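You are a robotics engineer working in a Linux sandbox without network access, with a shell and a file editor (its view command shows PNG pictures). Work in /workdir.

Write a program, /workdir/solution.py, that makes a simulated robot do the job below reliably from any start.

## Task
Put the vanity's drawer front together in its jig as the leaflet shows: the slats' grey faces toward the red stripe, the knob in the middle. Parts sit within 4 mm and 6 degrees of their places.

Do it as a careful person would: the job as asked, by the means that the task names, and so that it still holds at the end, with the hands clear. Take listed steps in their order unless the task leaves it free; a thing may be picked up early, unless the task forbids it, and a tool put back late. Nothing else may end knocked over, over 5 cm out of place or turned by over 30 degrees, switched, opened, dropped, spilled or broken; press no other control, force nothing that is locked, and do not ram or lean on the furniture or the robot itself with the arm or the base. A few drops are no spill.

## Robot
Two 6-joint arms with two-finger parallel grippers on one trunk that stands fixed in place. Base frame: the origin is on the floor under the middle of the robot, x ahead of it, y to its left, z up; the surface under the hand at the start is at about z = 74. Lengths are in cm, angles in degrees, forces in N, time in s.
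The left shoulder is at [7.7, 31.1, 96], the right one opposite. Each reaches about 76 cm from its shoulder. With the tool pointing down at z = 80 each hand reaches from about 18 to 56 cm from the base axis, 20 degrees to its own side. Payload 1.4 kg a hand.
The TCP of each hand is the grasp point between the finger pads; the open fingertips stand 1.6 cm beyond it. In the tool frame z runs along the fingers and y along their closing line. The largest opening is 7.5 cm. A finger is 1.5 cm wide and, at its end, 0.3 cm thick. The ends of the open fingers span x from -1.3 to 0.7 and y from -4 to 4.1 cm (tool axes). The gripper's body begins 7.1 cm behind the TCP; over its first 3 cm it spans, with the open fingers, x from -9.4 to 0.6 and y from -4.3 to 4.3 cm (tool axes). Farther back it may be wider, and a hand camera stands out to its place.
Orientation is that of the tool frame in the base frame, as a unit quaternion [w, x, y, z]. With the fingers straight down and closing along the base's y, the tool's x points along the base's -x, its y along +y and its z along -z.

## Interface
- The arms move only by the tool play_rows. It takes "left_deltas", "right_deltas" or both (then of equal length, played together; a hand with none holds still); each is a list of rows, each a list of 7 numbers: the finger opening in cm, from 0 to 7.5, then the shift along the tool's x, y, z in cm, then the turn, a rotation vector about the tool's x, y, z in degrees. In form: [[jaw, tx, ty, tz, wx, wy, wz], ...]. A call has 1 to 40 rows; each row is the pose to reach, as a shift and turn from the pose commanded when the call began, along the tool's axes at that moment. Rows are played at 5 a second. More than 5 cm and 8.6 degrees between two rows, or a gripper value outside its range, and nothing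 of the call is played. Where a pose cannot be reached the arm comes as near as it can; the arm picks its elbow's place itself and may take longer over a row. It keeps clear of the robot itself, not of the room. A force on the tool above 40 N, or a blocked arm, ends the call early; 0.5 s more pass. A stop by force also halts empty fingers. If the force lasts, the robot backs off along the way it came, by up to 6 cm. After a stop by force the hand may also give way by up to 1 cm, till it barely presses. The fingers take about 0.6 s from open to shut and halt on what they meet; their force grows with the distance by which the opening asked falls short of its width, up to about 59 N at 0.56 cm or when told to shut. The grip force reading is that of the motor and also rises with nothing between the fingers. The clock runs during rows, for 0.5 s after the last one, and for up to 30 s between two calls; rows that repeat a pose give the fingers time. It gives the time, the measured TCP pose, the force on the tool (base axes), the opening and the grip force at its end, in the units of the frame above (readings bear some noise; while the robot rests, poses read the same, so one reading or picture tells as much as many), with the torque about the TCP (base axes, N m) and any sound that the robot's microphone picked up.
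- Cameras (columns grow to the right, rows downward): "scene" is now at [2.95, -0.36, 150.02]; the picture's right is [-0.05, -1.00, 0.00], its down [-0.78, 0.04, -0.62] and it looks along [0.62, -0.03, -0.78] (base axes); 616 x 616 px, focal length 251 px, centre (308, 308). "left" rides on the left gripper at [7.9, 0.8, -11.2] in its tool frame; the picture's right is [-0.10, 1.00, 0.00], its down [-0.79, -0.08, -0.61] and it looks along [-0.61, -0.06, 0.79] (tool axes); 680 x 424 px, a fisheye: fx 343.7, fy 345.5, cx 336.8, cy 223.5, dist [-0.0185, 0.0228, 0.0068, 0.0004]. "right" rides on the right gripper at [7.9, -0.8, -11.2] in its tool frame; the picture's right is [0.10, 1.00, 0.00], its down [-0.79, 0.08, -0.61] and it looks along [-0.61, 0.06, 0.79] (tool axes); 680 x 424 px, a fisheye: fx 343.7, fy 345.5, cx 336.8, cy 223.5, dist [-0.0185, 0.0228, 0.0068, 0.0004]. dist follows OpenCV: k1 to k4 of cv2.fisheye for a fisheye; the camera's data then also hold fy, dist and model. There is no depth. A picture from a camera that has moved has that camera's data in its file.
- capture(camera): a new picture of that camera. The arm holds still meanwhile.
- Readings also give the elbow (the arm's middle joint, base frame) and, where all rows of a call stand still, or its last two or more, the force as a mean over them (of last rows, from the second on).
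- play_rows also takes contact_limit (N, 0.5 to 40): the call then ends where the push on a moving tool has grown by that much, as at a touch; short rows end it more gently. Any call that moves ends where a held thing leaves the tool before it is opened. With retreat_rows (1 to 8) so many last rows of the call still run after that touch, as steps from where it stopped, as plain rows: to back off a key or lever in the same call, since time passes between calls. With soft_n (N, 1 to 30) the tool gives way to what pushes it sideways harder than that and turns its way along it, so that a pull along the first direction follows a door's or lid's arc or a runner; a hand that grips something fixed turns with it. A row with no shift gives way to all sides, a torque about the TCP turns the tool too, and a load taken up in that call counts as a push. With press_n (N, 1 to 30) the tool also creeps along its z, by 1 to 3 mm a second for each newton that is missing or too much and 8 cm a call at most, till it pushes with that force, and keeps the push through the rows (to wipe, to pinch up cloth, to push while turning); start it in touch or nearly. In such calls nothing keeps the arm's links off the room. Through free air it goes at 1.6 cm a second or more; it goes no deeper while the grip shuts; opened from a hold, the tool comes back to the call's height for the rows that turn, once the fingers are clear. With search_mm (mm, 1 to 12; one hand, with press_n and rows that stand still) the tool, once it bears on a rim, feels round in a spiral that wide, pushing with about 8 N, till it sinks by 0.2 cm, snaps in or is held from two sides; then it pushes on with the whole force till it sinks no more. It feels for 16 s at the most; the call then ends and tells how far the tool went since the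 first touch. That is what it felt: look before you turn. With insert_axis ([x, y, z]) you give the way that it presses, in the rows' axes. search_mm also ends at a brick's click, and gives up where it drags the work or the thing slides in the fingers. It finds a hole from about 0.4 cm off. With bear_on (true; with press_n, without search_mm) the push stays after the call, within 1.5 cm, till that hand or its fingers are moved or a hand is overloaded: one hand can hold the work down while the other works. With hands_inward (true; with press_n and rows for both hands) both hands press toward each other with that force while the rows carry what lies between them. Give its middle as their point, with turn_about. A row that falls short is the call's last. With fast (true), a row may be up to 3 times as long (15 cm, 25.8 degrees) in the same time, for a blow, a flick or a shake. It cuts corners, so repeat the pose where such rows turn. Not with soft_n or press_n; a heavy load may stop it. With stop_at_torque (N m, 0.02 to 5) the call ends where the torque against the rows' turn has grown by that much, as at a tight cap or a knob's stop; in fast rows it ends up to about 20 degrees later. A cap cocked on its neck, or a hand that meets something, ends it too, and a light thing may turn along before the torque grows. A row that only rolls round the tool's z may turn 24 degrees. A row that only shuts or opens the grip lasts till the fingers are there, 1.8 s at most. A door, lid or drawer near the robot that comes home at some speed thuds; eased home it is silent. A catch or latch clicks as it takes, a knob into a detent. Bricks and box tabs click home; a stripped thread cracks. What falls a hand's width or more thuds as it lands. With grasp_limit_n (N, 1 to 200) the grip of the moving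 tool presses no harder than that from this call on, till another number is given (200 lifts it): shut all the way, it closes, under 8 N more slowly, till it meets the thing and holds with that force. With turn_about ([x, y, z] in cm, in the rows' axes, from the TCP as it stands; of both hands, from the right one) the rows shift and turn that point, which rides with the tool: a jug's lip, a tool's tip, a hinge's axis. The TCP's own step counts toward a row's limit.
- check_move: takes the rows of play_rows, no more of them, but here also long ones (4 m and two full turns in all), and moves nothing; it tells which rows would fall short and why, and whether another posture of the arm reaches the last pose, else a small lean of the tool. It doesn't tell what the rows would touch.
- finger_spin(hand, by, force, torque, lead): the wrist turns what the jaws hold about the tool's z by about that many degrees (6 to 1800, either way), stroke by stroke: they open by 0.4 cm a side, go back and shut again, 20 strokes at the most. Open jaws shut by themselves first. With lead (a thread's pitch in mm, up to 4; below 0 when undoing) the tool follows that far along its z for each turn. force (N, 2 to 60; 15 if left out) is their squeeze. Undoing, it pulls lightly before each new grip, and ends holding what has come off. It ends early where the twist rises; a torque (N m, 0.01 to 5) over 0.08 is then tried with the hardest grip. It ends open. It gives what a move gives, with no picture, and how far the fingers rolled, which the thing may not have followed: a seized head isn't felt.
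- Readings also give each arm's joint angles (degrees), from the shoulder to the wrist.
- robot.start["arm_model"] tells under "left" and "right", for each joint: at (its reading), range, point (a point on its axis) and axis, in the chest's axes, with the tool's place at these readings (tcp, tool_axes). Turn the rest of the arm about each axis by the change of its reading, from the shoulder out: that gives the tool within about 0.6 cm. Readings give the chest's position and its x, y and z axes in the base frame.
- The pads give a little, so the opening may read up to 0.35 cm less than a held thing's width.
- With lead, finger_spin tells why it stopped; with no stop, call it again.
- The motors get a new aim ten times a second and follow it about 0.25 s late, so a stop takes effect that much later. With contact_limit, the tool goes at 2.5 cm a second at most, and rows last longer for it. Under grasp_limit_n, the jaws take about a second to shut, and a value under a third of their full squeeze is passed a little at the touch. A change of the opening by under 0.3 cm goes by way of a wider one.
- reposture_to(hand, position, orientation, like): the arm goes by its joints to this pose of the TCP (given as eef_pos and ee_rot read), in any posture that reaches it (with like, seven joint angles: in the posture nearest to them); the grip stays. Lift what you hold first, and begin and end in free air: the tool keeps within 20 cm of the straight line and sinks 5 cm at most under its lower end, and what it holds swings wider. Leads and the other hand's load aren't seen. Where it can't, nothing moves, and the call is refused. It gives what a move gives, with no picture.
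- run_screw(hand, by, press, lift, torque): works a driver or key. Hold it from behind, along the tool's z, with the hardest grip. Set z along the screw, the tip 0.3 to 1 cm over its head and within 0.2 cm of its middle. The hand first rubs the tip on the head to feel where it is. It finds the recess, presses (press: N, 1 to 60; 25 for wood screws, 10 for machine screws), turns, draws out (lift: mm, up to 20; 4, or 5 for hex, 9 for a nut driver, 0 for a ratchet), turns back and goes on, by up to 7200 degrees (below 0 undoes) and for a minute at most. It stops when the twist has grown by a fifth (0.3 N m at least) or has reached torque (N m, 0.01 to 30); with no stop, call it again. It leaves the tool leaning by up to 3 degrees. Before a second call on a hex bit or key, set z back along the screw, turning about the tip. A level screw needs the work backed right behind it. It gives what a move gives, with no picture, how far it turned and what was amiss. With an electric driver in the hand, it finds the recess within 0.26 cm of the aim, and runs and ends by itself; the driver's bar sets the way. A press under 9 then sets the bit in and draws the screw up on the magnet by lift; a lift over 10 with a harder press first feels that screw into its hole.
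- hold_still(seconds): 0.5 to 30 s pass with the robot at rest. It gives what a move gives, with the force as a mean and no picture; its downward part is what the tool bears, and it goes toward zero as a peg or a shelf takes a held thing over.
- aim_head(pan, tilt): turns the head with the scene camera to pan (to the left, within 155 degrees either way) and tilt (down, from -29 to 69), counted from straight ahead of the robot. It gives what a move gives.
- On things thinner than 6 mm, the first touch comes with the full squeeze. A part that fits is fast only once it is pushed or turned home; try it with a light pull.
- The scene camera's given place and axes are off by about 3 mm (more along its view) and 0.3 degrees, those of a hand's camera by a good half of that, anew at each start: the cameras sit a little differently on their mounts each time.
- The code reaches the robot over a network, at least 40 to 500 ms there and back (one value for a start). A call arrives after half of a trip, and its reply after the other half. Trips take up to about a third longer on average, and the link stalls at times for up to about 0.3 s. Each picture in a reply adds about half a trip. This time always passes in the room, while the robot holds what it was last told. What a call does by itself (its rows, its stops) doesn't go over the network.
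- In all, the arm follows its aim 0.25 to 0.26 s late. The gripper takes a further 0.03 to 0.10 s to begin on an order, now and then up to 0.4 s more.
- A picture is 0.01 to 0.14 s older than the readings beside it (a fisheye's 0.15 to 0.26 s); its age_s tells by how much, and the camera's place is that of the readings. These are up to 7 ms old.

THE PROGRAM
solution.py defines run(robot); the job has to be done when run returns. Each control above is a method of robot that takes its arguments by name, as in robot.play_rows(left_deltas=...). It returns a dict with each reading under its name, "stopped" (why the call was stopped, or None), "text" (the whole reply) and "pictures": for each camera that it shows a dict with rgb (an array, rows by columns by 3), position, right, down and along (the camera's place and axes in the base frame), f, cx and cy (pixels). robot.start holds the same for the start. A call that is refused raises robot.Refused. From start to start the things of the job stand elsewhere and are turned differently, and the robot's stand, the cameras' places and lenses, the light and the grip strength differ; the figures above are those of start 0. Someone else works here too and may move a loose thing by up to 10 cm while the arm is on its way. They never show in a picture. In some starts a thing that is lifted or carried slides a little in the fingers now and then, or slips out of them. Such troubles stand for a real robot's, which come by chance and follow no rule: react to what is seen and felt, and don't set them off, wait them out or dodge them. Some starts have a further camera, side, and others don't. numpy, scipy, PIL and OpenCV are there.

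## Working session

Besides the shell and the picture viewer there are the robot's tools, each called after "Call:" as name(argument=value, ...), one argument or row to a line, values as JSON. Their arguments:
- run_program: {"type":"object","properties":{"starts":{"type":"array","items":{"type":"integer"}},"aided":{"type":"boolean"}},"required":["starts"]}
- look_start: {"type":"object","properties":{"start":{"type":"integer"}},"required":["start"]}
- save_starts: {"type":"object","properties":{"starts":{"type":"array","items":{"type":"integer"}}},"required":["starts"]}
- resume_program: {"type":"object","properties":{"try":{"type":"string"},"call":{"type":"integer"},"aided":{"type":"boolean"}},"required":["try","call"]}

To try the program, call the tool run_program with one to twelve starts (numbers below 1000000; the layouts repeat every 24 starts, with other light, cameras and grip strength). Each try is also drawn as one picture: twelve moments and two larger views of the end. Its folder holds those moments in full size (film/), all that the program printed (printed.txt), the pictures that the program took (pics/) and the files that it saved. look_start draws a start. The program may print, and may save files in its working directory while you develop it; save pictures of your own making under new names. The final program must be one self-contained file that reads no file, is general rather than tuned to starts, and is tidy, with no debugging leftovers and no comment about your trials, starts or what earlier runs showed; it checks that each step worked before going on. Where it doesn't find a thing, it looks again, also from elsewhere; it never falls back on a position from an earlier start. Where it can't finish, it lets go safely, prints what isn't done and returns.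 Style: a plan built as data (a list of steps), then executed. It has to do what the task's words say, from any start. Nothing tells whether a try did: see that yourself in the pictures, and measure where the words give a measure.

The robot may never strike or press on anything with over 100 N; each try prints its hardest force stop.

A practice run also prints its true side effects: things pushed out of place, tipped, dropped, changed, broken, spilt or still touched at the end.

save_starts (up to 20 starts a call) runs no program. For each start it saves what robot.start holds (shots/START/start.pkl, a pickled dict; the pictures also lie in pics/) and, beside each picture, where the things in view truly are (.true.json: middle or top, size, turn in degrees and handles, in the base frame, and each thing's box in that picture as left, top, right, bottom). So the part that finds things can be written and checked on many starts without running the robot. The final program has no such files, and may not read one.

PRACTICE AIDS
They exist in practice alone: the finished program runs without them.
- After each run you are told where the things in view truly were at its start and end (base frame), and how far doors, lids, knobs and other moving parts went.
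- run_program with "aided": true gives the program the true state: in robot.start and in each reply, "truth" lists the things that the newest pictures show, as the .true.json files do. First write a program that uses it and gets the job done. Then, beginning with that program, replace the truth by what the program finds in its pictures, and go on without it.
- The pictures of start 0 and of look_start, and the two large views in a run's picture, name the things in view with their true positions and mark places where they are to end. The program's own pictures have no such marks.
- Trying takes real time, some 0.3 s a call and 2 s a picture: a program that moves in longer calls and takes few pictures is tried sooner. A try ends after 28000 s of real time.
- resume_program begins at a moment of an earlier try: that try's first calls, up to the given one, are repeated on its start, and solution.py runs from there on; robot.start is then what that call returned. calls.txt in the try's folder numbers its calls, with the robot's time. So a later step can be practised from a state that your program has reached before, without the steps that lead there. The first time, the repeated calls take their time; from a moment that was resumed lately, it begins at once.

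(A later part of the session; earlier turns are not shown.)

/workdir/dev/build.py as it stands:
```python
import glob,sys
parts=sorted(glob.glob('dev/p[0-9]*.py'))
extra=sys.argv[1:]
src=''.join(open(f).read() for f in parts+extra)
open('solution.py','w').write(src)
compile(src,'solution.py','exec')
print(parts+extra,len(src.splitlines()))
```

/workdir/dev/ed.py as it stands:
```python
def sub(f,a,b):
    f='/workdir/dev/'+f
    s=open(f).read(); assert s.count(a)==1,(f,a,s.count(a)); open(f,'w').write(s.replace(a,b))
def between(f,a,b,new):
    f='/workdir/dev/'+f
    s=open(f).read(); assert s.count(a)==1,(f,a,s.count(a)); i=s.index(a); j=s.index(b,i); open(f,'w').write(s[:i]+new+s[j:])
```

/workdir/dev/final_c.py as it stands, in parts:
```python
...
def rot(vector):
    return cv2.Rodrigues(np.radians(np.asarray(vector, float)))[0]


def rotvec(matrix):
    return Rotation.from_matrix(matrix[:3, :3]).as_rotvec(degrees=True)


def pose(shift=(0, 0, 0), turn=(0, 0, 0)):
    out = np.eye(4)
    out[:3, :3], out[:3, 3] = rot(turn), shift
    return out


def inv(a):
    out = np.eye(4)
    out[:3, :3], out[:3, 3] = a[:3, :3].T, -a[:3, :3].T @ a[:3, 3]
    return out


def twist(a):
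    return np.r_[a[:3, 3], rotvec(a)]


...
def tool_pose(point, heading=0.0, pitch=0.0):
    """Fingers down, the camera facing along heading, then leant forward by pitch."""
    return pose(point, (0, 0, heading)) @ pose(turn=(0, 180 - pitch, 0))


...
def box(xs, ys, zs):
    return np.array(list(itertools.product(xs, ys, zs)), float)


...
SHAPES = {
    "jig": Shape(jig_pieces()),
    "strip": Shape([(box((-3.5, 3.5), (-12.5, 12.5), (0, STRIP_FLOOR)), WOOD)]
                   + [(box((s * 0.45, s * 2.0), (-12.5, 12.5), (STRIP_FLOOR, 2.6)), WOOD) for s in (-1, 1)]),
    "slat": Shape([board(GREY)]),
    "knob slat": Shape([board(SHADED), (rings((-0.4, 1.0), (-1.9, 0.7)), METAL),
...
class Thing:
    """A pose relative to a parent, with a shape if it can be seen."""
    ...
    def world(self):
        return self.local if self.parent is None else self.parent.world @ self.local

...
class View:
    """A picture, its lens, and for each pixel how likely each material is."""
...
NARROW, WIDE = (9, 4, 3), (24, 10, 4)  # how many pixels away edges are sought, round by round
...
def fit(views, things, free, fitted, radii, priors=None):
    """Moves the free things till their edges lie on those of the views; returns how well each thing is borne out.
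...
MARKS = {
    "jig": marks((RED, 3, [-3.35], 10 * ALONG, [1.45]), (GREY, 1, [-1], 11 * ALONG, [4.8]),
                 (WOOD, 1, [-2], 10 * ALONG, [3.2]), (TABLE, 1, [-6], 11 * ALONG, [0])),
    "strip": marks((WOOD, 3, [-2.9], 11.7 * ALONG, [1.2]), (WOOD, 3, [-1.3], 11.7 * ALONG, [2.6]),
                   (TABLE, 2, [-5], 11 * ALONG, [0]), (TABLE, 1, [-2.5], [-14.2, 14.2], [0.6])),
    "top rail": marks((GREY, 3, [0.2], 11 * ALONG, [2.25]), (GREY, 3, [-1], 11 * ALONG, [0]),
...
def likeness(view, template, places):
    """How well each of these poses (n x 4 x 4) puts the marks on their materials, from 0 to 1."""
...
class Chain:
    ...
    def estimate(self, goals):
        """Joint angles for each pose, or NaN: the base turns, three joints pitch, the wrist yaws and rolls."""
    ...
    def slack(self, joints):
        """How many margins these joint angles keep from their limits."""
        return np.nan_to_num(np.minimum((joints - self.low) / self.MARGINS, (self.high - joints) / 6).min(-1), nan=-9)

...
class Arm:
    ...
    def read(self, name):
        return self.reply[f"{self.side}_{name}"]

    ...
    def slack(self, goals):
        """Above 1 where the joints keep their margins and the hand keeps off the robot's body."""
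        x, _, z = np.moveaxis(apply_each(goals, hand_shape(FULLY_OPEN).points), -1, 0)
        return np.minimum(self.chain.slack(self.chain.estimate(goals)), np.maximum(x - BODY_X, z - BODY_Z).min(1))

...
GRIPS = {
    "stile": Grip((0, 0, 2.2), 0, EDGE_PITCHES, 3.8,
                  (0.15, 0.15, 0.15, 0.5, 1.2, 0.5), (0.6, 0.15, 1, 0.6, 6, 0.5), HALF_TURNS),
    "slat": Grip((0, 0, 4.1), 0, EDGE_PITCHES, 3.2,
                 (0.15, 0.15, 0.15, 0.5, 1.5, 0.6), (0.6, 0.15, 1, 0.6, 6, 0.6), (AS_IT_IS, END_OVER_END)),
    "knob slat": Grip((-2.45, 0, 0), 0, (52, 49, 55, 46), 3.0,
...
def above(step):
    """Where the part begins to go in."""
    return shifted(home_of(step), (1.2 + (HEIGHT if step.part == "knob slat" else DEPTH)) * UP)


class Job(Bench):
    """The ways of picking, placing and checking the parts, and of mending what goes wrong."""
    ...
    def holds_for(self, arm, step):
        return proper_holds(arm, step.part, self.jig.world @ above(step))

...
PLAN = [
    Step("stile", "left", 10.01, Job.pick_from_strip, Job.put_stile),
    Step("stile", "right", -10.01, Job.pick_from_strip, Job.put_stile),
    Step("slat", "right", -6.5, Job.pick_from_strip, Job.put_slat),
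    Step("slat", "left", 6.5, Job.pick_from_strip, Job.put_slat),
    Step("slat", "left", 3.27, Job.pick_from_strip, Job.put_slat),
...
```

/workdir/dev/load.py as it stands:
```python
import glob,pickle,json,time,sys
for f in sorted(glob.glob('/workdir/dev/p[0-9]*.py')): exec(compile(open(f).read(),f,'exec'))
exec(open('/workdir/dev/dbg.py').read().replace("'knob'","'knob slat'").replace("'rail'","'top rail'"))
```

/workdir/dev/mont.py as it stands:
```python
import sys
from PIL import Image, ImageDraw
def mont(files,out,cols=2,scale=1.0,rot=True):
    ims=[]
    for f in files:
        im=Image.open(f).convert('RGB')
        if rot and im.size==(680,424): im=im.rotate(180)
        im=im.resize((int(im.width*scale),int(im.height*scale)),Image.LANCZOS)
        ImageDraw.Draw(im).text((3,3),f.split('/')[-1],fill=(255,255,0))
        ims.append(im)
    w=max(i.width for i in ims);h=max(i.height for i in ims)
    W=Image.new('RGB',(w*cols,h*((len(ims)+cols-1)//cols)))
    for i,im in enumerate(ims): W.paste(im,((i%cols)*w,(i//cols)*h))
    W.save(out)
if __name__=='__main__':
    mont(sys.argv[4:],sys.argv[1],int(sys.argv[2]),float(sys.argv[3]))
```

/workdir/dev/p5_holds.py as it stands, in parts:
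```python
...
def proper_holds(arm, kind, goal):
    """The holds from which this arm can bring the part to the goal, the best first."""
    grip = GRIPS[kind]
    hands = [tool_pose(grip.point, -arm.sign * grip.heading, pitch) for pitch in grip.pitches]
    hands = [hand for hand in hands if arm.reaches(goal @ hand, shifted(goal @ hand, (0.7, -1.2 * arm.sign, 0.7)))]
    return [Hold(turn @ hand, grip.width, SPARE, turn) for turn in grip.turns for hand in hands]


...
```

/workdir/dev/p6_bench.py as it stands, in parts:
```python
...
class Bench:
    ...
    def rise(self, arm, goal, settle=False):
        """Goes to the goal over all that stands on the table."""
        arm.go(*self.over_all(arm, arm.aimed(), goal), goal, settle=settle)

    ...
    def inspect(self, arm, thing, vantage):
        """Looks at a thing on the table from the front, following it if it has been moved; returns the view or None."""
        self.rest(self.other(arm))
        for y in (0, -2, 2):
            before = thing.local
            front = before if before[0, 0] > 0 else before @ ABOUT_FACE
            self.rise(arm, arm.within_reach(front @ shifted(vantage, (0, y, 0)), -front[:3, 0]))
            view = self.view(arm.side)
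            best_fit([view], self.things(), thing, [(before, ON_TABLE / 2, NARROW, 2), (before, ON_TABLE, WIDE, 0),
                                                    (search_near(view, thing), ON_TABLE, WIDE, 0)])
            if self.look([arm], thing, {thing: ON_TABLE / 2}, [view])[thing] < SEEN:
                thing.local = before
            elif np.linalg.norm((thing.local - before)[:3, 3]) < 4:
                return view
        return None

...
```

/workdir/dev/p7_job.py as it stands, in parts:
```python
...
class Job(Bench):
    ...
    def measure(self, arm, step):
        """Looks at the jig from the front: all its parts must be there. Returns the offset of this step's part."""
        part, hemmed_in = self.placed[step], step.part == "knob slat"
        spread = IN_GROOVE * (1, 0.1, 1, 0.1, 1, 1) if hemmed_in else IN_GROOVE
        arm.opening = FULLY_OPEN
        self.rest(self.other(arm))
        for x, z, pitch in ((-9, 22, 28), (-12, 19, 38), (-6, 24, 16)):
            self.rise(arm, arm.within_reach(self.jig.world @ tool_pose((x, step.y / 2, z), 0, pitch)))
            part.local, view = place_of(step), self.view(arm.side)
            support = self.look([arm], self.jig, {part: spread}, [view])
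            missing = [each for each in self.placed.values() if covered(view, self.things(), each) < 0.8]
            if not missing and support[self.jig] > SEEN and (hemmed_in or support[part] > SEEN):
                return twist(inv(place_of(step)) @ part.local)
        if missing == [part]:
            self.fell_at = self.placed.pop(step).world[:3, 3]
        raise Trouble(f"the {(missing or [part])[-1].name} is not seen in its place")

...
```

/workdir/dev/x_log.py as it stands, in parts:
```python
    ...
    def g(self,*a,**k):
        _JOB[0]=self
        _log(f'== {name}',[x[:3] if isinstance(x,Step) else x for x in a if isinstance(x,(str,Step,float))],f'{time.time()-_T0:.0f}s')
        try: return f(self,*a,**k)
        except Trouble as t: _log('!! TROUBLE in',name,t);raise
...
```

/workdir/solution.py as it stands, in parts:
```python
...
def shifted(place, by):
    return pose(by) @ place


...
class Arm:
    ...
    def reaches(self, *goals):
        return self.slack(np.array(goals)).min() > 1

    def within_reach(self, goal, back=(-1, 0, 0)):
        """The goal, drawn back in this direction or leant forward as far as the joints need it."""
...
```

```bash
cd /workdir; cat runs/039_start173/printed.txt; L=runs/039_start173/log.txt; grep -n "== do" $L; a=$(grep -n "== do" $L | sed -n 5p | cut -d: -f1); b=$(grep -n "== do" $L | sed -n 6p | cut -d: -f1); sed -n "${a},${b}p" $L | cut -c1-250
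```

```text
14:== do [('stile', 'left', 10.01)] 6s
136:== do [('stile', 'right', -10.01)] 132s
201:== do [('slat', 'right', -6.5)] 196s
267:== do [('slat', 'left', 6.5)] 260s
334:== do [('slat', 'left', 3.27)] 324s
417:== do [('slat', 'right', -3.27)] 393s
483:== do [('knob slat', 'left', 0.0)] 450s
557:== do [('top rail', 'right', 0.0)] 511s
== do [('slat', 'left', 3.27)] 324s
== inspect [] 324s
 left go<rise n9 t296.2 at [34.64 22.97 92.68] err [-0.32 -0.07 -0.35] F[0.5, -1.0, 0.2] w7.52 
   truth drsti [48.0, 5.1, 83.0] y0 t0 | plsla [48.0, 1.5, 82.9] y0 t0 | plsla [48.0, -11.5, 82.9] y0 t0 | drsti [48.0, -15.0, 83.0] y0 t0
  fit#58 best [81 81 81] strip:0.95
      strip [ 0.04  0.01  0.   -0.    0.    0.18]  at [ 41.44  20.22  74.    -0.     0.   -23.61]
  fit#59 r9 jig:0.96 strip:0.95 slat:0.94 knob slat:0.93 stile:0.83 stile:0.86 slat:0.83 slat:0.29
      tool [ 0.02 -0.08 -0.02 -0.02  0.02  0.08] 
      strip [-0.03 -0.07  0.   -0.   -0.   -0.13]  at [ 41.38  20.17  74.    -0.    -0.   -23.74]
  fit#60 r9 jig:0.97 strip:0.95 slat:0.94 knob slat:0.93 stile:0.83 stile:0.86 slat:0.83 slat:0.29
      tool [-0.01 -0.01  0.02  0.01  0.   -0.01] 
      strip [ 0.   -0.01  0.   -0.   -0.    0.04]  at [ 41.38  20.16  74.    -0.    -0.   -23.7 ]
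      slat [ 0.01  0.1   0.    0.2   0.86 -0.12]  at [ 45.28  29.04  80.1    0.37   0.8  -23.82]
      knob slat [-0.02 -0.13 -0.02  0.12 -3.69 -0.  ]  at [ 42.75  23.35  80.08  -0.65  -3.66 -23.7 ]
 left go<pick_from_strip n16 t302.3 at [42.17 30.37 88.5 ] err [-0.02 -0.03 -0.16] F[-0.2, -0.3, 0.2] w5.39 
   hold left [  0.    0.    4.1   0.  153.    0. ] 3.2 2.2 proper tool z [ 0.4  -0.18 -0.9 ]
== take [] 332s
   truth drsti [48.0, 5.1, 83.0] y0 t0 | plsla [48.0, 1.5, 82.9] y0 t0 | plsla [48.0, -11.5, 82.9] y0 t0 | drsti [48.0, -15.0, 83.0] y0 t0
  fit#61 r9 jig:0.96 strip:0.95 slat:0.94 knob slat:0.94 stile:0.84 stile:0.71 slat:0.74 slat:0.83
      tool [-0.02  0.06  0.01 -0.11  0.1  -0.03] 
      strip [-0.02  0.   -0.    0.   -0.    0.05]  at [ 41.36  20.17  74.    -0.    -0.   -23.65]
      slat [ 0.   -0.01  0.01  0.04 -0.11  0.01]  at [ 45.26  29.04  80.11   0.39   0.69 -23.77]
 left go<take n18 t307.4 at [45.34 29.05 84.24] err [0.04 0.05 0.03] F[-0.3, 0.0, 0.7] w5.39 
   truth drsti [48.0, 5.1, 83.0] y0 t0 | plsla [48.0, 1.5, 82.9] y0 t0 | plsla [48.0, -11.5, 82.9] y0 t0 | drsti [48.0, -15.0, 83.0] y0 t0
  fit#62 r9 jig:0.97 strip:0.95 slat:0.90 knob slat:0.93 stile:0.89 stile:0.51 slat:0.69 slat:0.47
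      tool [-0.05  0.07 -0.02  0.1   0.21 -0.08] 
      strip [ 0.01  0.01 -0.    0.   -0.    0.06]  at [ 41.38  20.17  74.    -0.    -0.   -23.59]
      slat [ 0.01  0.01 -0.    0.01  0.27  0.01]  at [ 45.27  29.05  80.11   0.45   0.96 -23.69]
 left grip<take n3 t309.3 at [45.41 29.1  84.29] err [0.06 0.06 0.04] F[-0.1, 0.3, 0.0] w3.1 
 left ease<lift n11 t312.2 at [45.47 29.11 87.25] err [ 0.06  0.02 -0.03] F[2.5, -0.3, -1.0] w3.1 held [ -2.17  34.11   9.07   0.48   1.02 -24.27] 
== approach [('slat', 'left', 3.27)] 341s
 left go<rise n29 t318.8 at [45.3  -2.73 91.5 ] err [-0.02  0.08 -0.32] F[0.0, -0.5, -0.7] w3.1 held [-2.54  2.74 13.35  7.33  0.22 -0.16] 
 right go<rise n24 t324.3 at [ 36.89 -17.81  98.96] err [-0.03 -0.08 -0.04] F[-0.6, -0.3, 0.2] w7.5 
   truth drsti [48.0, 5.1, 83.0] y0 t0 | plsla [48.0, 1.5, 82.9] y0 t0 | plsla [45.4, -2.3, 87.3] y0 t7 | plsla [48.0, -11.5, 82.9] y0 t0 | drsti [48.0, -15.0, 83.0] y0 t0
   truth drsti [48.0, 5.1, 83.0] y0 t0 | plsla [48.0, 1.5, 82.9] y0 t0 | plsla [45.4, -2.3, 87.3] y0 t7 | plsla [48.0, -11.5, 82.9] y0 t0 | drsti [48.0, -15.0, 83.0] y0 t0
  fit#63 r9 jig:0.98 stile:0.91 stile:0.88 slat:0.87 slat:0.81
      tool [ 0.08 -0.01  0.01  0.01  0.03  0.09] 
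      tool [-0.02  0.12 -0.01  0.01  0.03 -0.18] 
  fit#64 best [ 2  2  2  2  2 -8] slat:0.85
      slat [ 0.02 -0.1   0.11 -0.33  0.09  0.04]  in jig [-2.59  2.63 13.4   7.03  0.34 -0.19]
== enter [1.8999999999999995] 355s
 left go<line_up n15 t330.5 at [47.65 -3.09 89.46] err [-0.17  0.11 -0.29] F[1.9, -2.6, -0.7] w3.1 held [-0.19  2.3  11.42  7.42  0.38  0.05] 
   truth drsti [48.0, 5.1, 83.0] y0 t0 | plsla [48.0, 1.5, 82.9] y0 t0 | plsla [47.7, -2.6, 85.3] y0 t7 | plsla [48.0, -11.5, 82.9] y0 t0 | drsti [48.0, -15.0, 83.0] y0 t0
   truth drsti [48.0, 5.1, 83.0] y0 t0 | plsla [48.0, 1.5, 82.9] y0 t0 | plsla [47.7, -2.6, 85.3] y0 t7 | plsla [48.0, -11.5, 82.9] y0 t0 | drsti [48.0, -15.0, 83.0] y0 t0
  fit#65 r9 jig:0.97 stile:0.87 stile:0.88 slat:0.92 slat:0.82
      tool [ 0.17  0.04  0.04  0.06 -0.12  0.16] 
      tool [-0.    0.01  0.01  0.06  0.   -0.07] 
  fit#66 best [  6   7   7   7   7 -15] slat:0.85
      slat [ 0.   -0.   -0.12 -0.1  -1.44  0.  ]  in jig [-0.31  2.37 11.19  7.34 -1.16 -0.22]
 left go<line_up n13 t336.4 at [47.9  -3.17 89.87] err [-0.04  0.06 -0.01] F[-0.8, 1.2, -0.2] w3.1 held [-0.02  2.21 11.7   6.95 -0.04 -0.08] 
   truth drsti [48.0, 5.1, 83.0] y0 t0 | plsla [48.0, 1.5, 82.9] y0 t0 | plsla [47.9, -2.6, 85.7] y0 t7 | plsla [48.0, -11.5, 82.9] y0 t0 | drsti [48.0, -15.0, 83.0] y0 t0
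   truth drsti [48.0, 5.1, 83.0] y0 t0 | plsla [48.0, 1.5, 82.9] y0 t0 | plsla [47.9, -2.6, 85.7] y0 t7 | plsla [48.0, -11.5, 82.9] y0 t0 | drsti [48.0, -15.0, 83.0] y0 t0
  fit#67 r9 jig:0.98 stile:0.91 stile:0.92 slat:0.92 slat:0.76
      tool [ 0.08  0.13  0.01 -0.03  0.05 -0.11] 
      tool [ 0.01  0.01 -0.    0.04 -0.02 -0.04] 
  fit#68 best [10 10 10 10 10  5] slat:0.85
      slat [-0.01  0.   -0.   -0.02 -0.14 -0.02]  in jig [-0.1   2.34 11.67  6.91 -0.14  0.01]
 left ease<enter n15 t342.7 at [48.03 -3.23 88.41] err [0.06 0.02 0.31] F[3.1, -2.6, 0.0] w3.1 held [ 0.08  2.14 10.22  6.76  0.1   0.24] 
== seat [] 376s
 left ease<seat n12 t345.7 at [47.98 -3.29 87.12] err [ 0.02 -0.05  0.34] F[-1.5, 1.2, -0.3] w3.1 held [ 0.06  2.09  8.94  6.92 -0.29  0.03] 
 left ease<put_slat n10 t348.4 at [48.04 -2.44 87.39] err [ 0.09 -0.15  0.06] F[-0.2, -0.2, -0.5] w3.1 held [ 0.11  2.91  9.21  6.51 -0.11 -0.03] 
 left ease<put_slat n9 t350.9 at [47.97 -2.77 87.35] err [ 0.02 -0.19  0.38] F[0.2, -0.9, 0.3] w3.1 held [ 0.04  2.6   9.17  6.88 -0.04  0.05] 
== release [('slat', 'left', 3.27), 0.5] 383s
 left grip<release n3 t352.3 at [47.94 -2.69 87.06] err [-0.02 -0.1   0.08] F[0.1, -0.3, 0.0] w3.69 
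 left ease<put_slat n11 t355.2 at [48.02 -3.13 90.46] err [ 0.07 -0.04  0.21] F[3.4, -3.1, 0.3] w3.69 
== check [('slat', 'left', 3.27)] 386s
== measure [('slat', 'left', 3.27)] 386s
 right go<rise n13 t358.5 at [ 29.11 -41.86  98.84] err [ 0.12  0.19 -0.15] F[-0.8, 0.4, -1.5] w7.5 
 left go<rise n5 t360.1 at [39.04 -3.35 95.84] err [ 0.23  0.02 -0.18] F[2.1, -3.0, 2.5] w7.49 
   truth drsti [48.0, 5.1, 83.0] y0 t0 | plsla [48.0, 1.5, 82.9] y0 t0 | plsla [48.0, -1.7, 82.9] y0 t0 | plsla [48.0, -11.5, 82.9] y0 t0 | drsti [48.0, -15.0, 83.0] y0 t0
  fit#69 r9 jig:0.00 stile:0.09 slat:0.37 slat:0.03
      tool [ 0.05  0.11  0.01 -0.12  0.06 -0.11] 
      slat [ 0.   -0.06  0.   -0.21 -0.02  0.  ]  in jig [ 0.    3.21  8.93 -0.21 -0.02  0.  ]
      covered stile 0.48
      covered stile 0.02
      covered slat 0.14
      covered slat 0.44
      covered slat 0.14
 left go<rise n3 t361.9 at [36.1  -3.68 93.25] err [ 0.3  -0.3   0.25] F[1.4, -3.7, 0.4] w7.49 
   truth drsti [48.0, 5.1, 83.0] y0 t0 | plsla [48.0, 1.5, 82.9] y0 t0 | plsla [48.0, -1.7, 82.9] y0 t0 | plsla [48.0, -11.5, 82.9] y0 t0 | drsti [48.0, -15.0, 83.0] y0 t0
  fit#70 r9 jig:0.98 stile:0.84 stile:0.79 slat:0.69 slat:0.04 slat:0.81
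      tool [ 0.01  0.01 -0.01  0.08  0.21  0.07] 
      slat [-0.    0.03 -0.11 -0.11 -0.26 -0.01]  in jig [-0.    3.3   8.82 -0.11 -0.26 -0.01]
== do [('slat', 'right', -3.27)] 393s
```

```bash
cd /workdir; R=runs/039_start173; python3 - <<'E'
import sys; sys.path.insert(0,'dev')
from mont import mont
R='runs/039_start173'
mont([f'{R}/fit_069a.jpg',f'{R}/fit_070a.jpg',f'{R}/fit_064a.jpg',f'{R}/fit_066b.jpg'],'v/a.png',2,0.9)
E
grep -n "jig:0\.[0-6]" $R/log.txt | head; grep -c . $R/log.txt; for f in $R/pics/1[5-7]*_left.json; do echo $f $(cat $f | sed 's/"f": 343.*"age/age/'); done
```

```text
404:  fit#69 r9 jig:0.00 stile:0.09 slat:0.37 slat:0.03
641
runs/039_start173/pics/150_left.json {"position": [31.76, 36.33, 95.2], "right": [0.5143, 0.8479, 0.1288], "down": [0.2608, -0.2977, 0.9184], "along": [0.817, -0.4387, -0.3742], age_s": 0.22}
runs/039_start173/pics/153_left.json {"position": [34.87, 34.84, 90.81], "right": [0.5118, 0.8503, 0.1231], "down": [0.2564, -0.2879, 0.9227], "along": [0.82, -0.4406, -0.3654], age_s": 0.2}
runs/039_start173/pics/159_left.json {"position": [32.36, -3.75, 98.22], "right": [0.1187, 0.9857, 0.1195], "down": [0.3547, -0.1545, 0.9221], "along": [0.9274, -0.0671, -0.368], age_s": 0.228}
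runs/039_start173/pics/162_left.json {"position": [34.8, -4.14, 96.18], "right": [0.115, 0.9849, 0.1302], "down": [0.3531, -0.1629, 0.9213], "along": [0.9285, -0.06, -0.3666], age_s": 0.213}
runs/039_start173/pics/165_left.json {"position": [35.26, -4.26, 96.9], "right": [0.1142, 0.9861, 0.1208], "down": [0.3721, -0.1552, 0.9152], "along": [0.9211, -0.0596, -0.3846], age_s": 0.213}
runs/039_start173/pics/176_left.json {"position": [26.16, -3.88, 102.6], "right": [0.1185, 0.9929, 0.0092], "down": [0.3561, -0.0511, 0.9331], "along": [0.9269, -0.1073, -0.3596], age_s": 0.214}
runs/039_start173/pics/179_left.json {"position": [22.05, -4.21, 98.01], "right": [0.1081, 0.9941, 0.0017], "down": [0.1991, -0.0233, 0.9797], "along": [0.974, -0.1055, -0.2005], age_s": 0.227}
```

View /workdir/v/a.png

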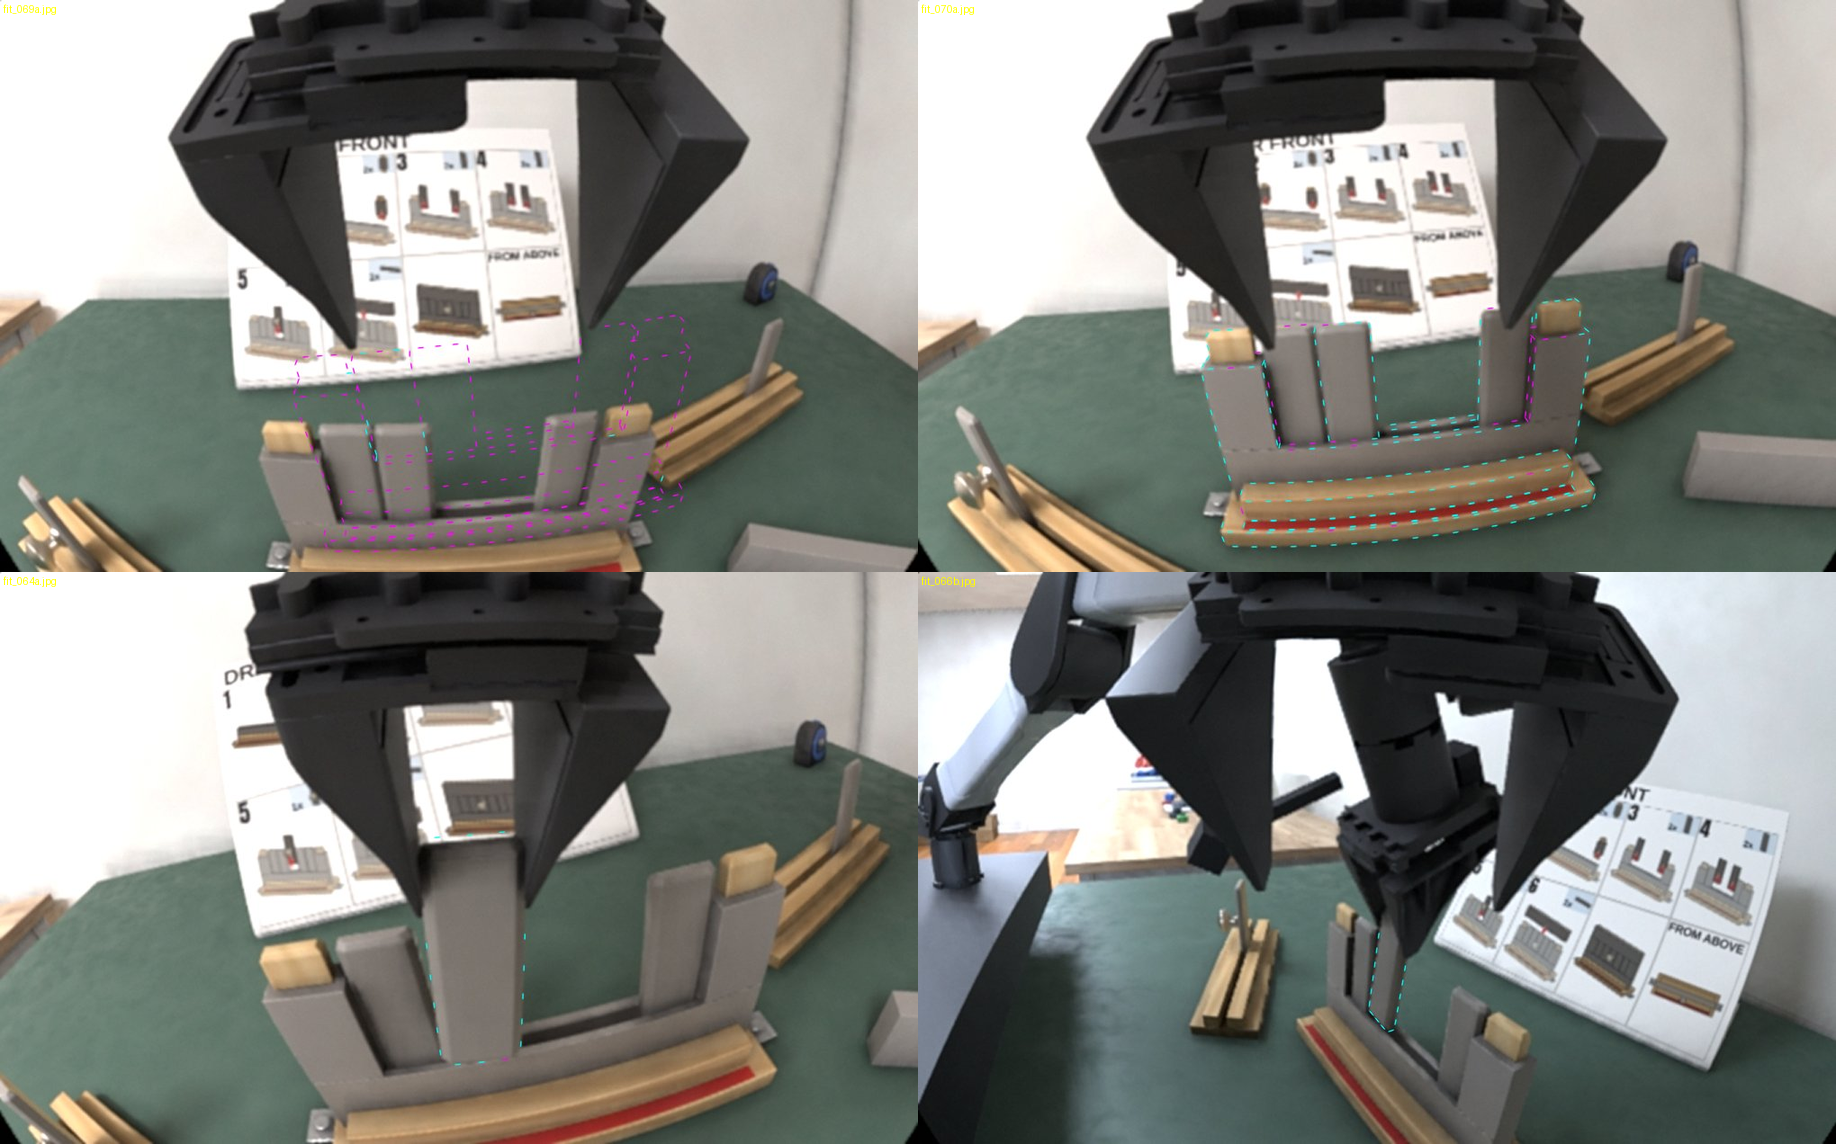

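```bash
cd /workdir; cat > dev/t_lag.py <<'E'
exec(open('dev/load.py').read())
from PIL import Image
np.set_printoptions(precision=2,suppress=True,linewidth=200)
jig=Thing(SHAPES['jig'],pose((48,-5,74)),name='jig')
d=sys.argv[1]; lo,hi=int(sys.argv[2]),int(sys.argv[3])
for f in sorted(glob.glob(f'{d}/pics/*_left.png')):
    n=int(f[-12:-9])
    if not lo<=n<=hi: continue
    p=json.load(open(f[:-3]+'json')); p['rgb']=np.array(Image.open(f).convert('RGB'))
    v=View(p); eye=v.camera.local.copy(); steps=np.arange(-15,15.1,1.0)
    turns=np.array([eye@pose(turn=t)@inv(eye) for t in box(steps,steps,steps[::3])])
    v.camera.local=inv(turns[likeness(v,MARKS['jig'],turns@jig.world).argmax()])@eye
    for _ in range(2): s=fit([v],[jig],{v.camera:np.array([1,1,1,3,3,3.])},[jig],WIDE)[jig]
    w=v.camera.world
    print(n,'sup %.2f'%s,'read',eye[:3,3],'dip %.1f'%np.degrees(np.arcsin(-eye[2,2])),'true-read pos',w[:3,3]-eye[:3,3],'rot(base)',rotvec(w[:3,:3]@eye[:3,:3].T),p['age_s'])
E
python3 dev/t_lag.py runs/038_start173 128 215 > /tmp/a.txt & python3 dev/t_lag.py runs/039_start173 128 185 > /tmp/b.txt; wait; cat /tmp/a.txt; echo; cat /tmp/b.txt
```

```text
131 sup 0.80 read [32.39 -0.46 98.27] dip 21.4 true-read pos [ 0.89  1.07 -0.12] rot(base) [2.93 4.17 2.03] 0.227
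134 sup 0.76 read [35.05 -0.93 96.25] dip 21.5 true-read pos [ 0.93  1.1  -0.15] rot(base) [2.76 4.42 2.09] 0.203
146 sup 0.86 read [ 25.82  -1.92 102.35] dip 20.6 true-read pos [ 1.07  0.76 -0.13] rot(base) [4.25 4.07 2.8 ] 0.202
148 sup 0.86 read [24.46 28.82 99.41] dip 19.3 true-read pos [0.27 0.24 0.15] rot(base) [-0.04  6.06  2.25] 0.21
150 sup 0.86 read [31.91 36.41 95.41] dip 21.6 true-read pos [ 0.28 -0.11  0.1 ] rot(base) [-1.79  5.92  2.39] 0.225
153 sup 0.80 read [34.87 34.88 90.74] dip 21.4 true-read pos [0.22 0.08 0.19] rot(base) [-1.45  5.93  2.47] 0.218
159 sup 0.72 read [32.53 -3.74 98.46] dip 21.3 true-read pos [ 0.97  1.32 -0.15] rot(base) [3.   4.07 1.95] 0.229
162 sup 0.71 read [35.43 -4.19 97.16] dip 24.5 true-read pos [ 0.48  1.61 -0.3 ] rot(base) [3.05 4.19 2.15] 0.199
165 sup 0.70 read [35.76 -4.43 97.19] dip 23.3 true-read pos [ 0.39  1.82 -0.46] rot(base) [2.87 4.11 2.06] 0.201
170 sup 0.17 read [ 34.18  -4.49 103.03] dip 10.6 true-read pos [ 0.98 -0.94 -2.41] rot(base) [ 9.9  12.06  7.18] 0.214
174 sup 0.76 read [33.32 -4.08 98.89] dip 25.0 true-read pos [ 0.76  1.53 -0.23] rot(base) [2.9  3.8  1.95] 0.209
178 sup 0.70 read [35.63 -4.45 97.32] dip 23.3 true-read pos [ 0.46  1.66 -0.39] rot(base) [3.2  4.13 2.31] 0.219
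183 sup 0.08 read [ 33.84  -4.44 104.47] dip 8.8 true-read pos [ 0.23  0.07 -0.74] rot(base) [ 4.65 14.11 12.51] 0.205
188 sup 0.72 read [33.01 -4.06 99.67] dip 22.9 true-read pos [ 0.81  1.12 -0.15] rot(base) [3.48 3.87 2.33] 0.22
191 sup 0.67 read [35.49 -4.42 97.16] dip 22.4 true-read pos [ 0.63  1.2  -0.2 ] rot(base) [3.52 4.04 2.4 ] 0.205
202 sup 0.58 read [ 26.07  -3.17 101.48] dip 22.2 true-read pos [2.05 0.88 2.63] rot(base) [-3.19 -1.86  1.38] 0.21
204 sup 0.82 read [22.28 -4.07 98.21] dip 10.6 true-read pos [ 1.41  0.95 -0.08] rot(base) [2.54 1.91 2.09] 0.223
206 sup 0.81 read [ 28.42  -3.5  107.23] dip 30.8 true-read pos [ 0.79  0.46 -0.97] rot(base) [6.3  5.65 2.88] 0.227
208 sup 0.79 read [ 26.17  -3.53 103.17] dip 20.1 true-read pos [1.02 1.5  0.15] rot(base) [1.27 1.55 1.6 ] 0.221
210 sup 0.83 read [22.14 -3.73 97.9 ] dip 11.1 true-read pos [ 1.23  1.26 -0.48] rot(base) [4.17 3.6  2.42] 0.231

131 sup 0.80 read [32.53 -0.51 98.66] dip 22.0 true-read pos [ 1.01  0.95 -0.01] rot(base) [3.28 4.34 2.4 ] 0.219
134 sup 0.75 read [35.06 -0.88 96.68] dip 22.1 true-read pos [ 1.01  1.5  -0.18] rot(base) [2.15 4.44 1.72] 0.21
146 sup 0.86 read [ 25.98  -2.08 102.38] dip 20.9 true-read pos [ 1.05  0.71 -0.15] rot(base) [4.34 4.03 2.89] 0.215
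148 sup 0.86 read [23.9  28.51 99.02] dip 19.5 true-read pos [0.25 0.31 0.16] rot(base) [0.04 6.03 2.25] 0.199
150 sup 0.85 read [31.76 36.33 95.2 ] dip 22.0 true-read pos [ 0.26 -0.09  0.08] rot(base) [-1.73  5.95  2.42] 0.22
153 sup 0.80 read [34.87 34.84 90.81] dip 21.4 true-read pos [0.2  0.11 0.21] rot(base) [-1.47  5.96  2.55] 0.2
159 sup 0.75 read [32.36 -3.75 98.22] dip 21.6 true-read pos [ 1.03  1.49 -0.2 ] rot(base) [2.86 4.04 1.9 ] 0.228
162 sup 0.68 read [34.8  -4.14 96.18] dip 21.5 true-read pos [ 0.81  1.28 -0.24] rot(base) [3.02 4.05 2.06] 0.213
165 sup 0.69 read [35.26 -4.26 96.9 ] dip 22.6 true-read pos [ 0.87  1.19 -0.19] rot(base) [3.35 4.33 2.29] 0.213
176 sup 0.60 read [ 26.16  -3.88 102.6 ] dip 21.1 true-read pos [ 1.46 -0.3   1.7 ] rot(base) [ 0.26 -0.8   2.89] 0.214
179 sup 0.82 read [22.05 -4.21 98.01] dip 11.6 true-read pos [ 1.1   0.54 -0.33] rot(base) [4.9  3.47 3.13] 0.227
```

```bash
cd /workdir; cat > dev/t_slack.py <<'E'
exec(open('dev/load.py').read())
import os
np.set_printoptions(precision=1,suppress=True,linewidth=200)
class R: pass
for k in (1013,1117,1040,1081):
    r=R(); r.start=pickle.load(open(f'shots/{k}/start.pkl','rb'))
    job=Job(r); job.jig=Thing(SHAPES['jig'],pose((48,-5,74)))
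    print(k,job.arms['left'].chain.low,job.arms['left'].chain.high,job.arms['left'].chain.points[0])
    for step in PLAN:
        arm=job.arms[step.hand]; goal=job.jig.world@above(step); g=GRIPS[step.part]
        ps=sorted(g.pitches)[:7]
        hands=np.array([goal@tool_pose(g.point,-arm.sign*g.heading,p) for p in ps])
        J=arm.chain.estimate(hands)
        h=job.holds_for(arm,step)[0]
        print('  ',step[:3],'chosen',round(180-twist(h.hand)[4]),ps,'slack',arm.chain.slack(J),'elbow',J[:,2],'wrist',J[:,3])
E
python3 dev/t_slack.py
```

```text
1013 [-148.  -88.    2.  -88.    2. -118.] [173. 118. 175.  88. 178. 118.] [ 6.  30.  91.9]
   ('stile', 'left', 10.01) chosen 27 [21, 24, 27, 30, 33, 36, 39] slack [2.7 2.9 3.1 3.3 3.5 3.7 3.8] elbow [67.7 72.8 77.5 81.9 86.1 90.1 93.9] wrist [51.4 46.5 41.6 36.9 32.1 27.4 22.6]
   ('stile', 'right', -10.01) chosen 27 [21, 24, 27, 30, 33, 36, 39] slack [3.5 3.7 3.9 4.  4.2 4.3 4.5] elbow [ 86.2  90.5  94.6  98.6 102.5 106.3 109.9] wrist [42.3 37.6 32.9 28.2 23.4 18.6 13.7]
   ('slat', 'right', -6.5) chosen 27 [21, 24, 27, 30, 33, 36, 39] slack [2.8 3.1 3.3 3.4 3.6 3.8 4. ] elbow [70.2 75.3 80.  84.5 88.8 93.  97. ] wrist [55.4 50.4 45.5 40.6 35.8 30.8 25.9]
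   ('slat', 'left', 6.5) chosen 27 [21, 24, 27, 30, 33, 36, 39] slack [1.3 1.7 2.  2.3 2.6 2.8 3. ] elbow [32.1 43.  50.9 57.5 63.4 68.7 73.6] wrist [75.3 67.5 61.2 55.4 50.  44.7 39.4]
   ('slat', 'left', 3.27) chosen 33 [21, 24, 27, 30, 33, 36, 39] slack [-9.  -9.   1.2  1.7  2.   2.3  2.5] elbow [ nan  nan 30.9 42.1 50.1 56.8 62.6] wrist [ nan  nan 71.6 63.6 57.1 51.2 45.6]
   ('slat', 'right', -3.27) chosen 27 [21, 24, 27, 30, 33, 36, 39] slack [2.5 2.7 3.  3.2 3.3 3.5 3.7] elbow [62.1 67.7 72.9 77.7 82.2 86.6 90.7] wrist [59.7 54.5 49.5 44.5 39.5 34.6 29.6]
   ('knob slat', 'left', 0.0) chosen 52 [46, 49, 52, 55] slack [3.  3.2 3.4 3.5] elbow [74.7 78.8 82.7 86.4] wrist [35.7 30.7 25.6 20.4]
   ('top rail', 'right', 0.0) chosen 66 [18, 24, 30] slack [1.8 2.1 2.4] elbow [44.8 53.5 60.7] wrist [75.9 69.1 63.1]
1117 [-148.  -88.    2.  -88.    2. -118.] [173. 118. 175.  88. 178. 118.] [ 6.  30.  91.9]
   ('stile', 'left', 10.01) chosen 27 [21, 24, 27, 30, 33, 36, 39] slack [2.7 2.9 3.1 3.3 3.5 3.7 3.8] elbow [67.7 72.8 77.5 81.9 86.1 90.1 93.9] wrist [51.4 46.5 41.7 36.9 32.2 27.4 22.6]
   ('stile', 'right', -10.01) chosen 27 [21, 24, 27, 30, 33, 36, 39] slack [3.5 3.7 3.9 4.  4.2 4.3 4.5] elbow [ 86.2  90.5  94.7  98.7 102.6 106.3 109.9] wrist [42.3 37.6 32.9 28.2 23.4 18.6 13.7]
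   ('slat', 'right', -6.5) chosen 27 [21, 24, 27, 30, 33, 36, 39] slack [2.8 3.1 3.3 3.4 3.6 3.8 4. ] elbow [70.3 75.3 80.1 84.6 88.9 93.  97. ] wrist [55.4 50.4 45.5 40.6 35.8 30.9 25.9]
   ('slat', 'left', 6.5) chosen 27 [21, 24, 27, 30, 33, 36, 39] slack [1.2 1.7 2.  2.3 2.6 2.8 3. ] elbow [32.  42.9 50.9 57.5 63.4 68.7 73.6] wrist [75.3 67.5 61.2 55.4 50.  44.7 39.4]
   ('slat', 'left', 3.27) chosen 33 [21, 24, 27, 30, 33, 36, 39] slack [-9.  -9.   1.2  1.7  2.   2.3  2.5] elbow [ nan  nan 30.8 42.1 50.1 56.8 62.6] wrist [ nan  nan 71.7 63.6 57.1 51.2 45.6]
   ('slat', 'right', -3.27) chosen 27 [21, 24, 27, 30, 33, 36, 39] slack [2.5 2.7 3.  3.2 3.3 3.5 3.7] elbow [62.2 67.7 72.9 77.7 82.3 86.6 90.7] wrist [59.7 54.5 49.5 44.5 39.5 34.6 29.6]
   ('knob slat', 'left', 0.0) chosen 52 [46, 49, 52, 55] slack [3.  3.2 3.4 3.5] elbow [74.7 78.8 82.7 86.4] wrist [35.7 30.7 25.6 20.4]
   ('top rail', 'right', 0.0) chosen 66 [18, 24, 30] slack [1.8 2.1 2.4] elbow [44.8 53.5 60.7] wrist [75.9 69.1 63.1]
1040 [-148.  -88.    2.  -88.    2. -118.] [173. 118. 175.  88. 178. 118.] [ 6.  30.  91.9]
   ('stile', 'left', 10.01) chosen 27 [21, 24, 27, 30, 33, 36, 39] slack [2.7 2.9 3.1 3.3 3.5 3.7 3.8] elbow [67.7 72.7 77.4 81.9 86.1 90.1 93.9] wrist [51.4 46.5 41.7 36.9 32.2 27.4 22.6]
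   ('stile', 'right', -10.01) chosen 27 [21, 24, 27, 30, 33, 36, 39] slack [3.5 3.7 3.9 4.  4.2 4.3 4.5] elbow [ 86.2  90.5  94.6  98.6 102.5 106.3 109.9] wrist [42.4 37.6 32.9 28.2 23.4 18.6 13.8]
   ('slat', 'right', -6.5) chosen 27 [21, 24, 27, 30, 33, 36, 39] slack [2.8 3.1 3.2 3.4 3.6 3.8 4. ] elbow [70.2 75.2 80.  84.5 88.8 93.  97. ] wrist [55.4 50.4 45.5 40.7 35.8 30.9 25.9]
   ('slat', 'left', 6.5) chosen 27 [21, 24, 27, 30, 33, 36, 39] slack [1.2 1.7 2.  2.3 2.6 2.8 3. ] elbow [31.9 42.9 50.8 57.5 63.3 68.7 73.6] wrist [75.4 67.6 61.2 55.5 50.  44.7 39.4]
   ('slat', 'left', 3.27) chosen 33 [21, 24, 27, 30, 33, 36, 39] slack [-9.  -9.   1.2  1.7  2.   2.3  2.5] elbow [ nan  nan 30.7 42.  50.1 56.7 62.6] wrist [ nan  nan 71.7 63.6 57.1 51.2 45.6]
   ('slat', 'right', -3.27) chosen 27 [21, 24, 27, 30, 33, 36, 39] slack [2.5 2.7 3.  3.2 3.3 3.5 3.7] elbow [62.1 67.7 72.8 77.6 82.2 86.5 90.7] wrist [59.7 54.5 49.5 44.5 39.6 34.6 29.6]
   ('knob slat', 'left', 0.0) chosen 52 [46, 49, 52, 55] slack [3.  3.2 3.4 3.5] elbow [74.7 78.8 82.7 86.4] wrist [35.7 30.7 25.6 20.4]
   ('top rail', 'right', 0.0) chosen 66 [18, 24, 30] slack [1.8 2.1 2.4] elbow [44.7 53.4 60.6] wrist [75.9 69.2 63.1]
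1081 [-148.  -88.    2.  -88.    2. -118.] [173. 118. 175.  88. 178. 118.] [ 6.  30.  91.9]
   ('stile', 'left', 10.01) chosen 27 [21, 24, 27, 30, 33, 36, 39] slack [2.7 2.9 3.1 3.3 3.5 3.7 3.8] elbow [67.6 72.7 77.4 81.8 86.  90.  93.9] wrist [51.4 46.5 41.7 36.9 32.2 27.4 22.6]
   ('stile', 'right', -10.01) chosen 27 [21, 24, 27, 30, 33, 36, 39] slack [3.5 3.7 3.9 4.  4.2 4.3 4.5] elbow [ 86.1  90.4  94.6  98.6 102.5 106.2 109.8] wrist [42.4 37.6 32.9 28.2 23.4 18.6 13.8]
   ('slat', 'right', -6.5) chosen 27 [21, 24, 27, 30, 33, 36, 39] slack [2.8 3.1 3.2 3.4 3.6 3.8 4. ] elbow [70.2 75.2 80.  84.5 88.8 92.9 96.9] wrist [55.4 50.4 45.5 40.7 35.8 30.9 25.9]
   ('slat', 'left', 6.5) chosen 27 [21, 24, 27, 30, 33, 36, 39] slack [1.2 1.7 2.  2.3 2.6 2.8 3. ] elbow [31.8 42.8 50.8 57.4 63.3 68.6 73.5] wrist [75.4 67.6 61.3 55.5 50.  44.7 39.5]
   ('slat', 'left', 3.27) chosen 33 [21, 24, 27, 30, 33, 36, 39] slack [-9.  -9.   1.2  1.7  2.   2.3  2.5] elbow [ nan  nan 30.6 41.9 50.  56.7 62.5] wrist [ nan  nan 71.8 63.7 57.2 51.2 45.6]
   ('slat', 'right', -3.27) chosen 27 [21, 24, 27, 30, 33, 36, 39] slack [2.5 2.7 2.9 3.2 3.3 3.5 3.7] elbow [62.1 67.6 72.8 77.6 82.2 86.5 90.7] wrist [59.7 54.5 49.5 44.5 39.6 34.6 29.6]
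   ('knob slat', 'left', 0.0) chosen 52 [46, 49, 52, 55] slack [3.  3.2 3.4 3.5] elbow [74.6 78.7 82.6 86.3] wrist [35.7 30.7 25.7 20.5]
   ('top rail', 'right', 0.0) chosen 66 [18, 24, 30] slack [1.8 2.1 2.4] elbow [44.7 53.4 60.6] wrist [75.9 69.2 63.1]
```

```bash
cd /workdir; python3 - <<'E'
exec(open('dev/ed.py').read())
sub('p5_holds.py','''    """The holds from which this arm can bring the part to the goal, the best first."""
    grip = GRIPS[kind]
    hands = [tool_pose(grip.point, -arm.sign * grip.heading, pitch) for pitch in grip.pitches]
    hands = [hand for hand in hands if arm.reaches(goal @ hand, shifted(goal @ hand, (0.7, -1.2 * arm.sign, 0.7)))]
''','''    """The holds from which this arm can bring the part to the goal, with reach to spare; the best first."""
    grip, farther, steeper = GRIPS[kind], pose((0.7, -1.2 * arm.sign, 0.7)), pose(turn=(0, 3, 0))
    hands = [tool_pose(grip.point, -arm.sign * grip.heading, pitch) for pitch in grip.pitches]
    hands = [hand for hand in hands if arm.reaches(goal @ hand, farther @ goal @ hand @ steeper)]
''')
sub('p6_bench.py','''            self.rise(arm, arm.within_reach(front @ shifted(vantage, (0, y, 0)), -front[:3, 0]))''','''            self.rise(arm, arm.within_reach(front @ shifted(vantage, (0, y, 0)), -front[:3, 0]), settle=True)''')
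sub('p7_job.py','''            self.rise(arm, arm.within_reach(self.jig.world @ tool_pose((x, step.y / 2, z), 0, pitch)))''','''            self.rise(arm, arm.within_reach(self.jig.world @ tool_pose((x, step.y / 2, z), 0, pitch)), settle=True)''')
E
python3 dev/t_slack.py | head -9 | cut -c1-60; grep -n "self.view(\|\.view(" dev/p6_bench.py dev/p7_job.py | cut -c1-170; python3 dev/build.py; python3 dev/unused.py; cp solution.py dev/final_d.py
for d in runs/03[78]_*; do echo -n "$d "; awk '{t=$2; if($4=="capture" && p!="capture" && NR>2){s+=t-l;n++} l=t; p=$4} END{printf "%.2f\n", s/n}' $d/calls.txt; done
```

```text
1013 [-148.  -88.    2.  -88.    2. -118.] [173. 118. 175.  
   ('stile', 'left', 10.01) chosen 27 [21, 24, 27, 30, 33, 3
   ('stile', 'right', -10.01) chosen 27 [21, 24, 27, 30, 33,
   ('slat', 'right', -6.5) chosen 27 [21, 24, 27, 30, 33, 36
   ('slat', 'left', 6.5) chosen 30 [21, 24, 27, 30, 33, 36, 
   ('slat', 'left', 3.27) chosen 36 [21, 24, 27, 30, 33, 36,
   ('slat', 'right', -3.27) chosen 27 [21, 24, 27, 30, 33, 3
   ('knob slat', 'left', 0.0) chosen 52 [46, 49, 52, 55] sla
   ('top rail', 'right', 0.0) chosen 66 [18, 24, 30] slack [
dev/p6_bench.py:69:        views = views or [self.view(arm.side) for arm in arms]
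dev/p6_bench.py:107:            self.overview = self.view("scene")
dev/p6_bench.py:120:            view, before = self.view(arm.side), arm.tool.local
dev/p6_bench.py:139:            view = self.view(arm.side)
dev/p6_bench.py:165:        view = self.view(arm.side)
dev/p6_bench.py:186:        head, things = self.view("scene"), self.things()
dev/p7_job.py:139:            return self.look([arm], part, free, [self.view(arm.side, [arm.side])], wide)[part]
dev/p7_job.py:171:        support = best_fit([self.view(watcher.side, [watcher.side])], self.things(), part, guesses)
dev/p7_job.py:220:        views = [self.view(side) for side in SIDES]
dev/p7_job.py:331:            part.local, view = place_of(step), self.view(arm.side)
dev/p7_job.py:399:            self.locate(self.view("scene"))
['dev/p1_geom.py', 'dev/p1b_shapes.py', 'dev/p2_view.py', 'dev/p3_find.py', 'dev/p4_arm.py', 'dev/p5_holds.py', 'dev/p6_bench.py', 'dev/p7_job.py'] 1716
{100: 192, 110: 85, 120: 0, 125: 0, 130: 0}
runs/037_start1010 0.31
runs/037_start1040 0.06
runs/037_start1068 0.11
runs/037_start1081 0.14
runs/037_start1117 0.07
runs/037_start156 0.22
runs/038_start170 0.15
runs/038_start171 0.33
runs/038_start172 0.16
runs/038_start173 0.12
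runs/038_start174 0.07
runs/038_start175 0.21
runs/038_start176 0.32
runs/038_start177 0.09
runs/038_start178 0.13
runs/038_start179 0.06
runs/038_start180 0.06
runs/038_start181 0.32
```

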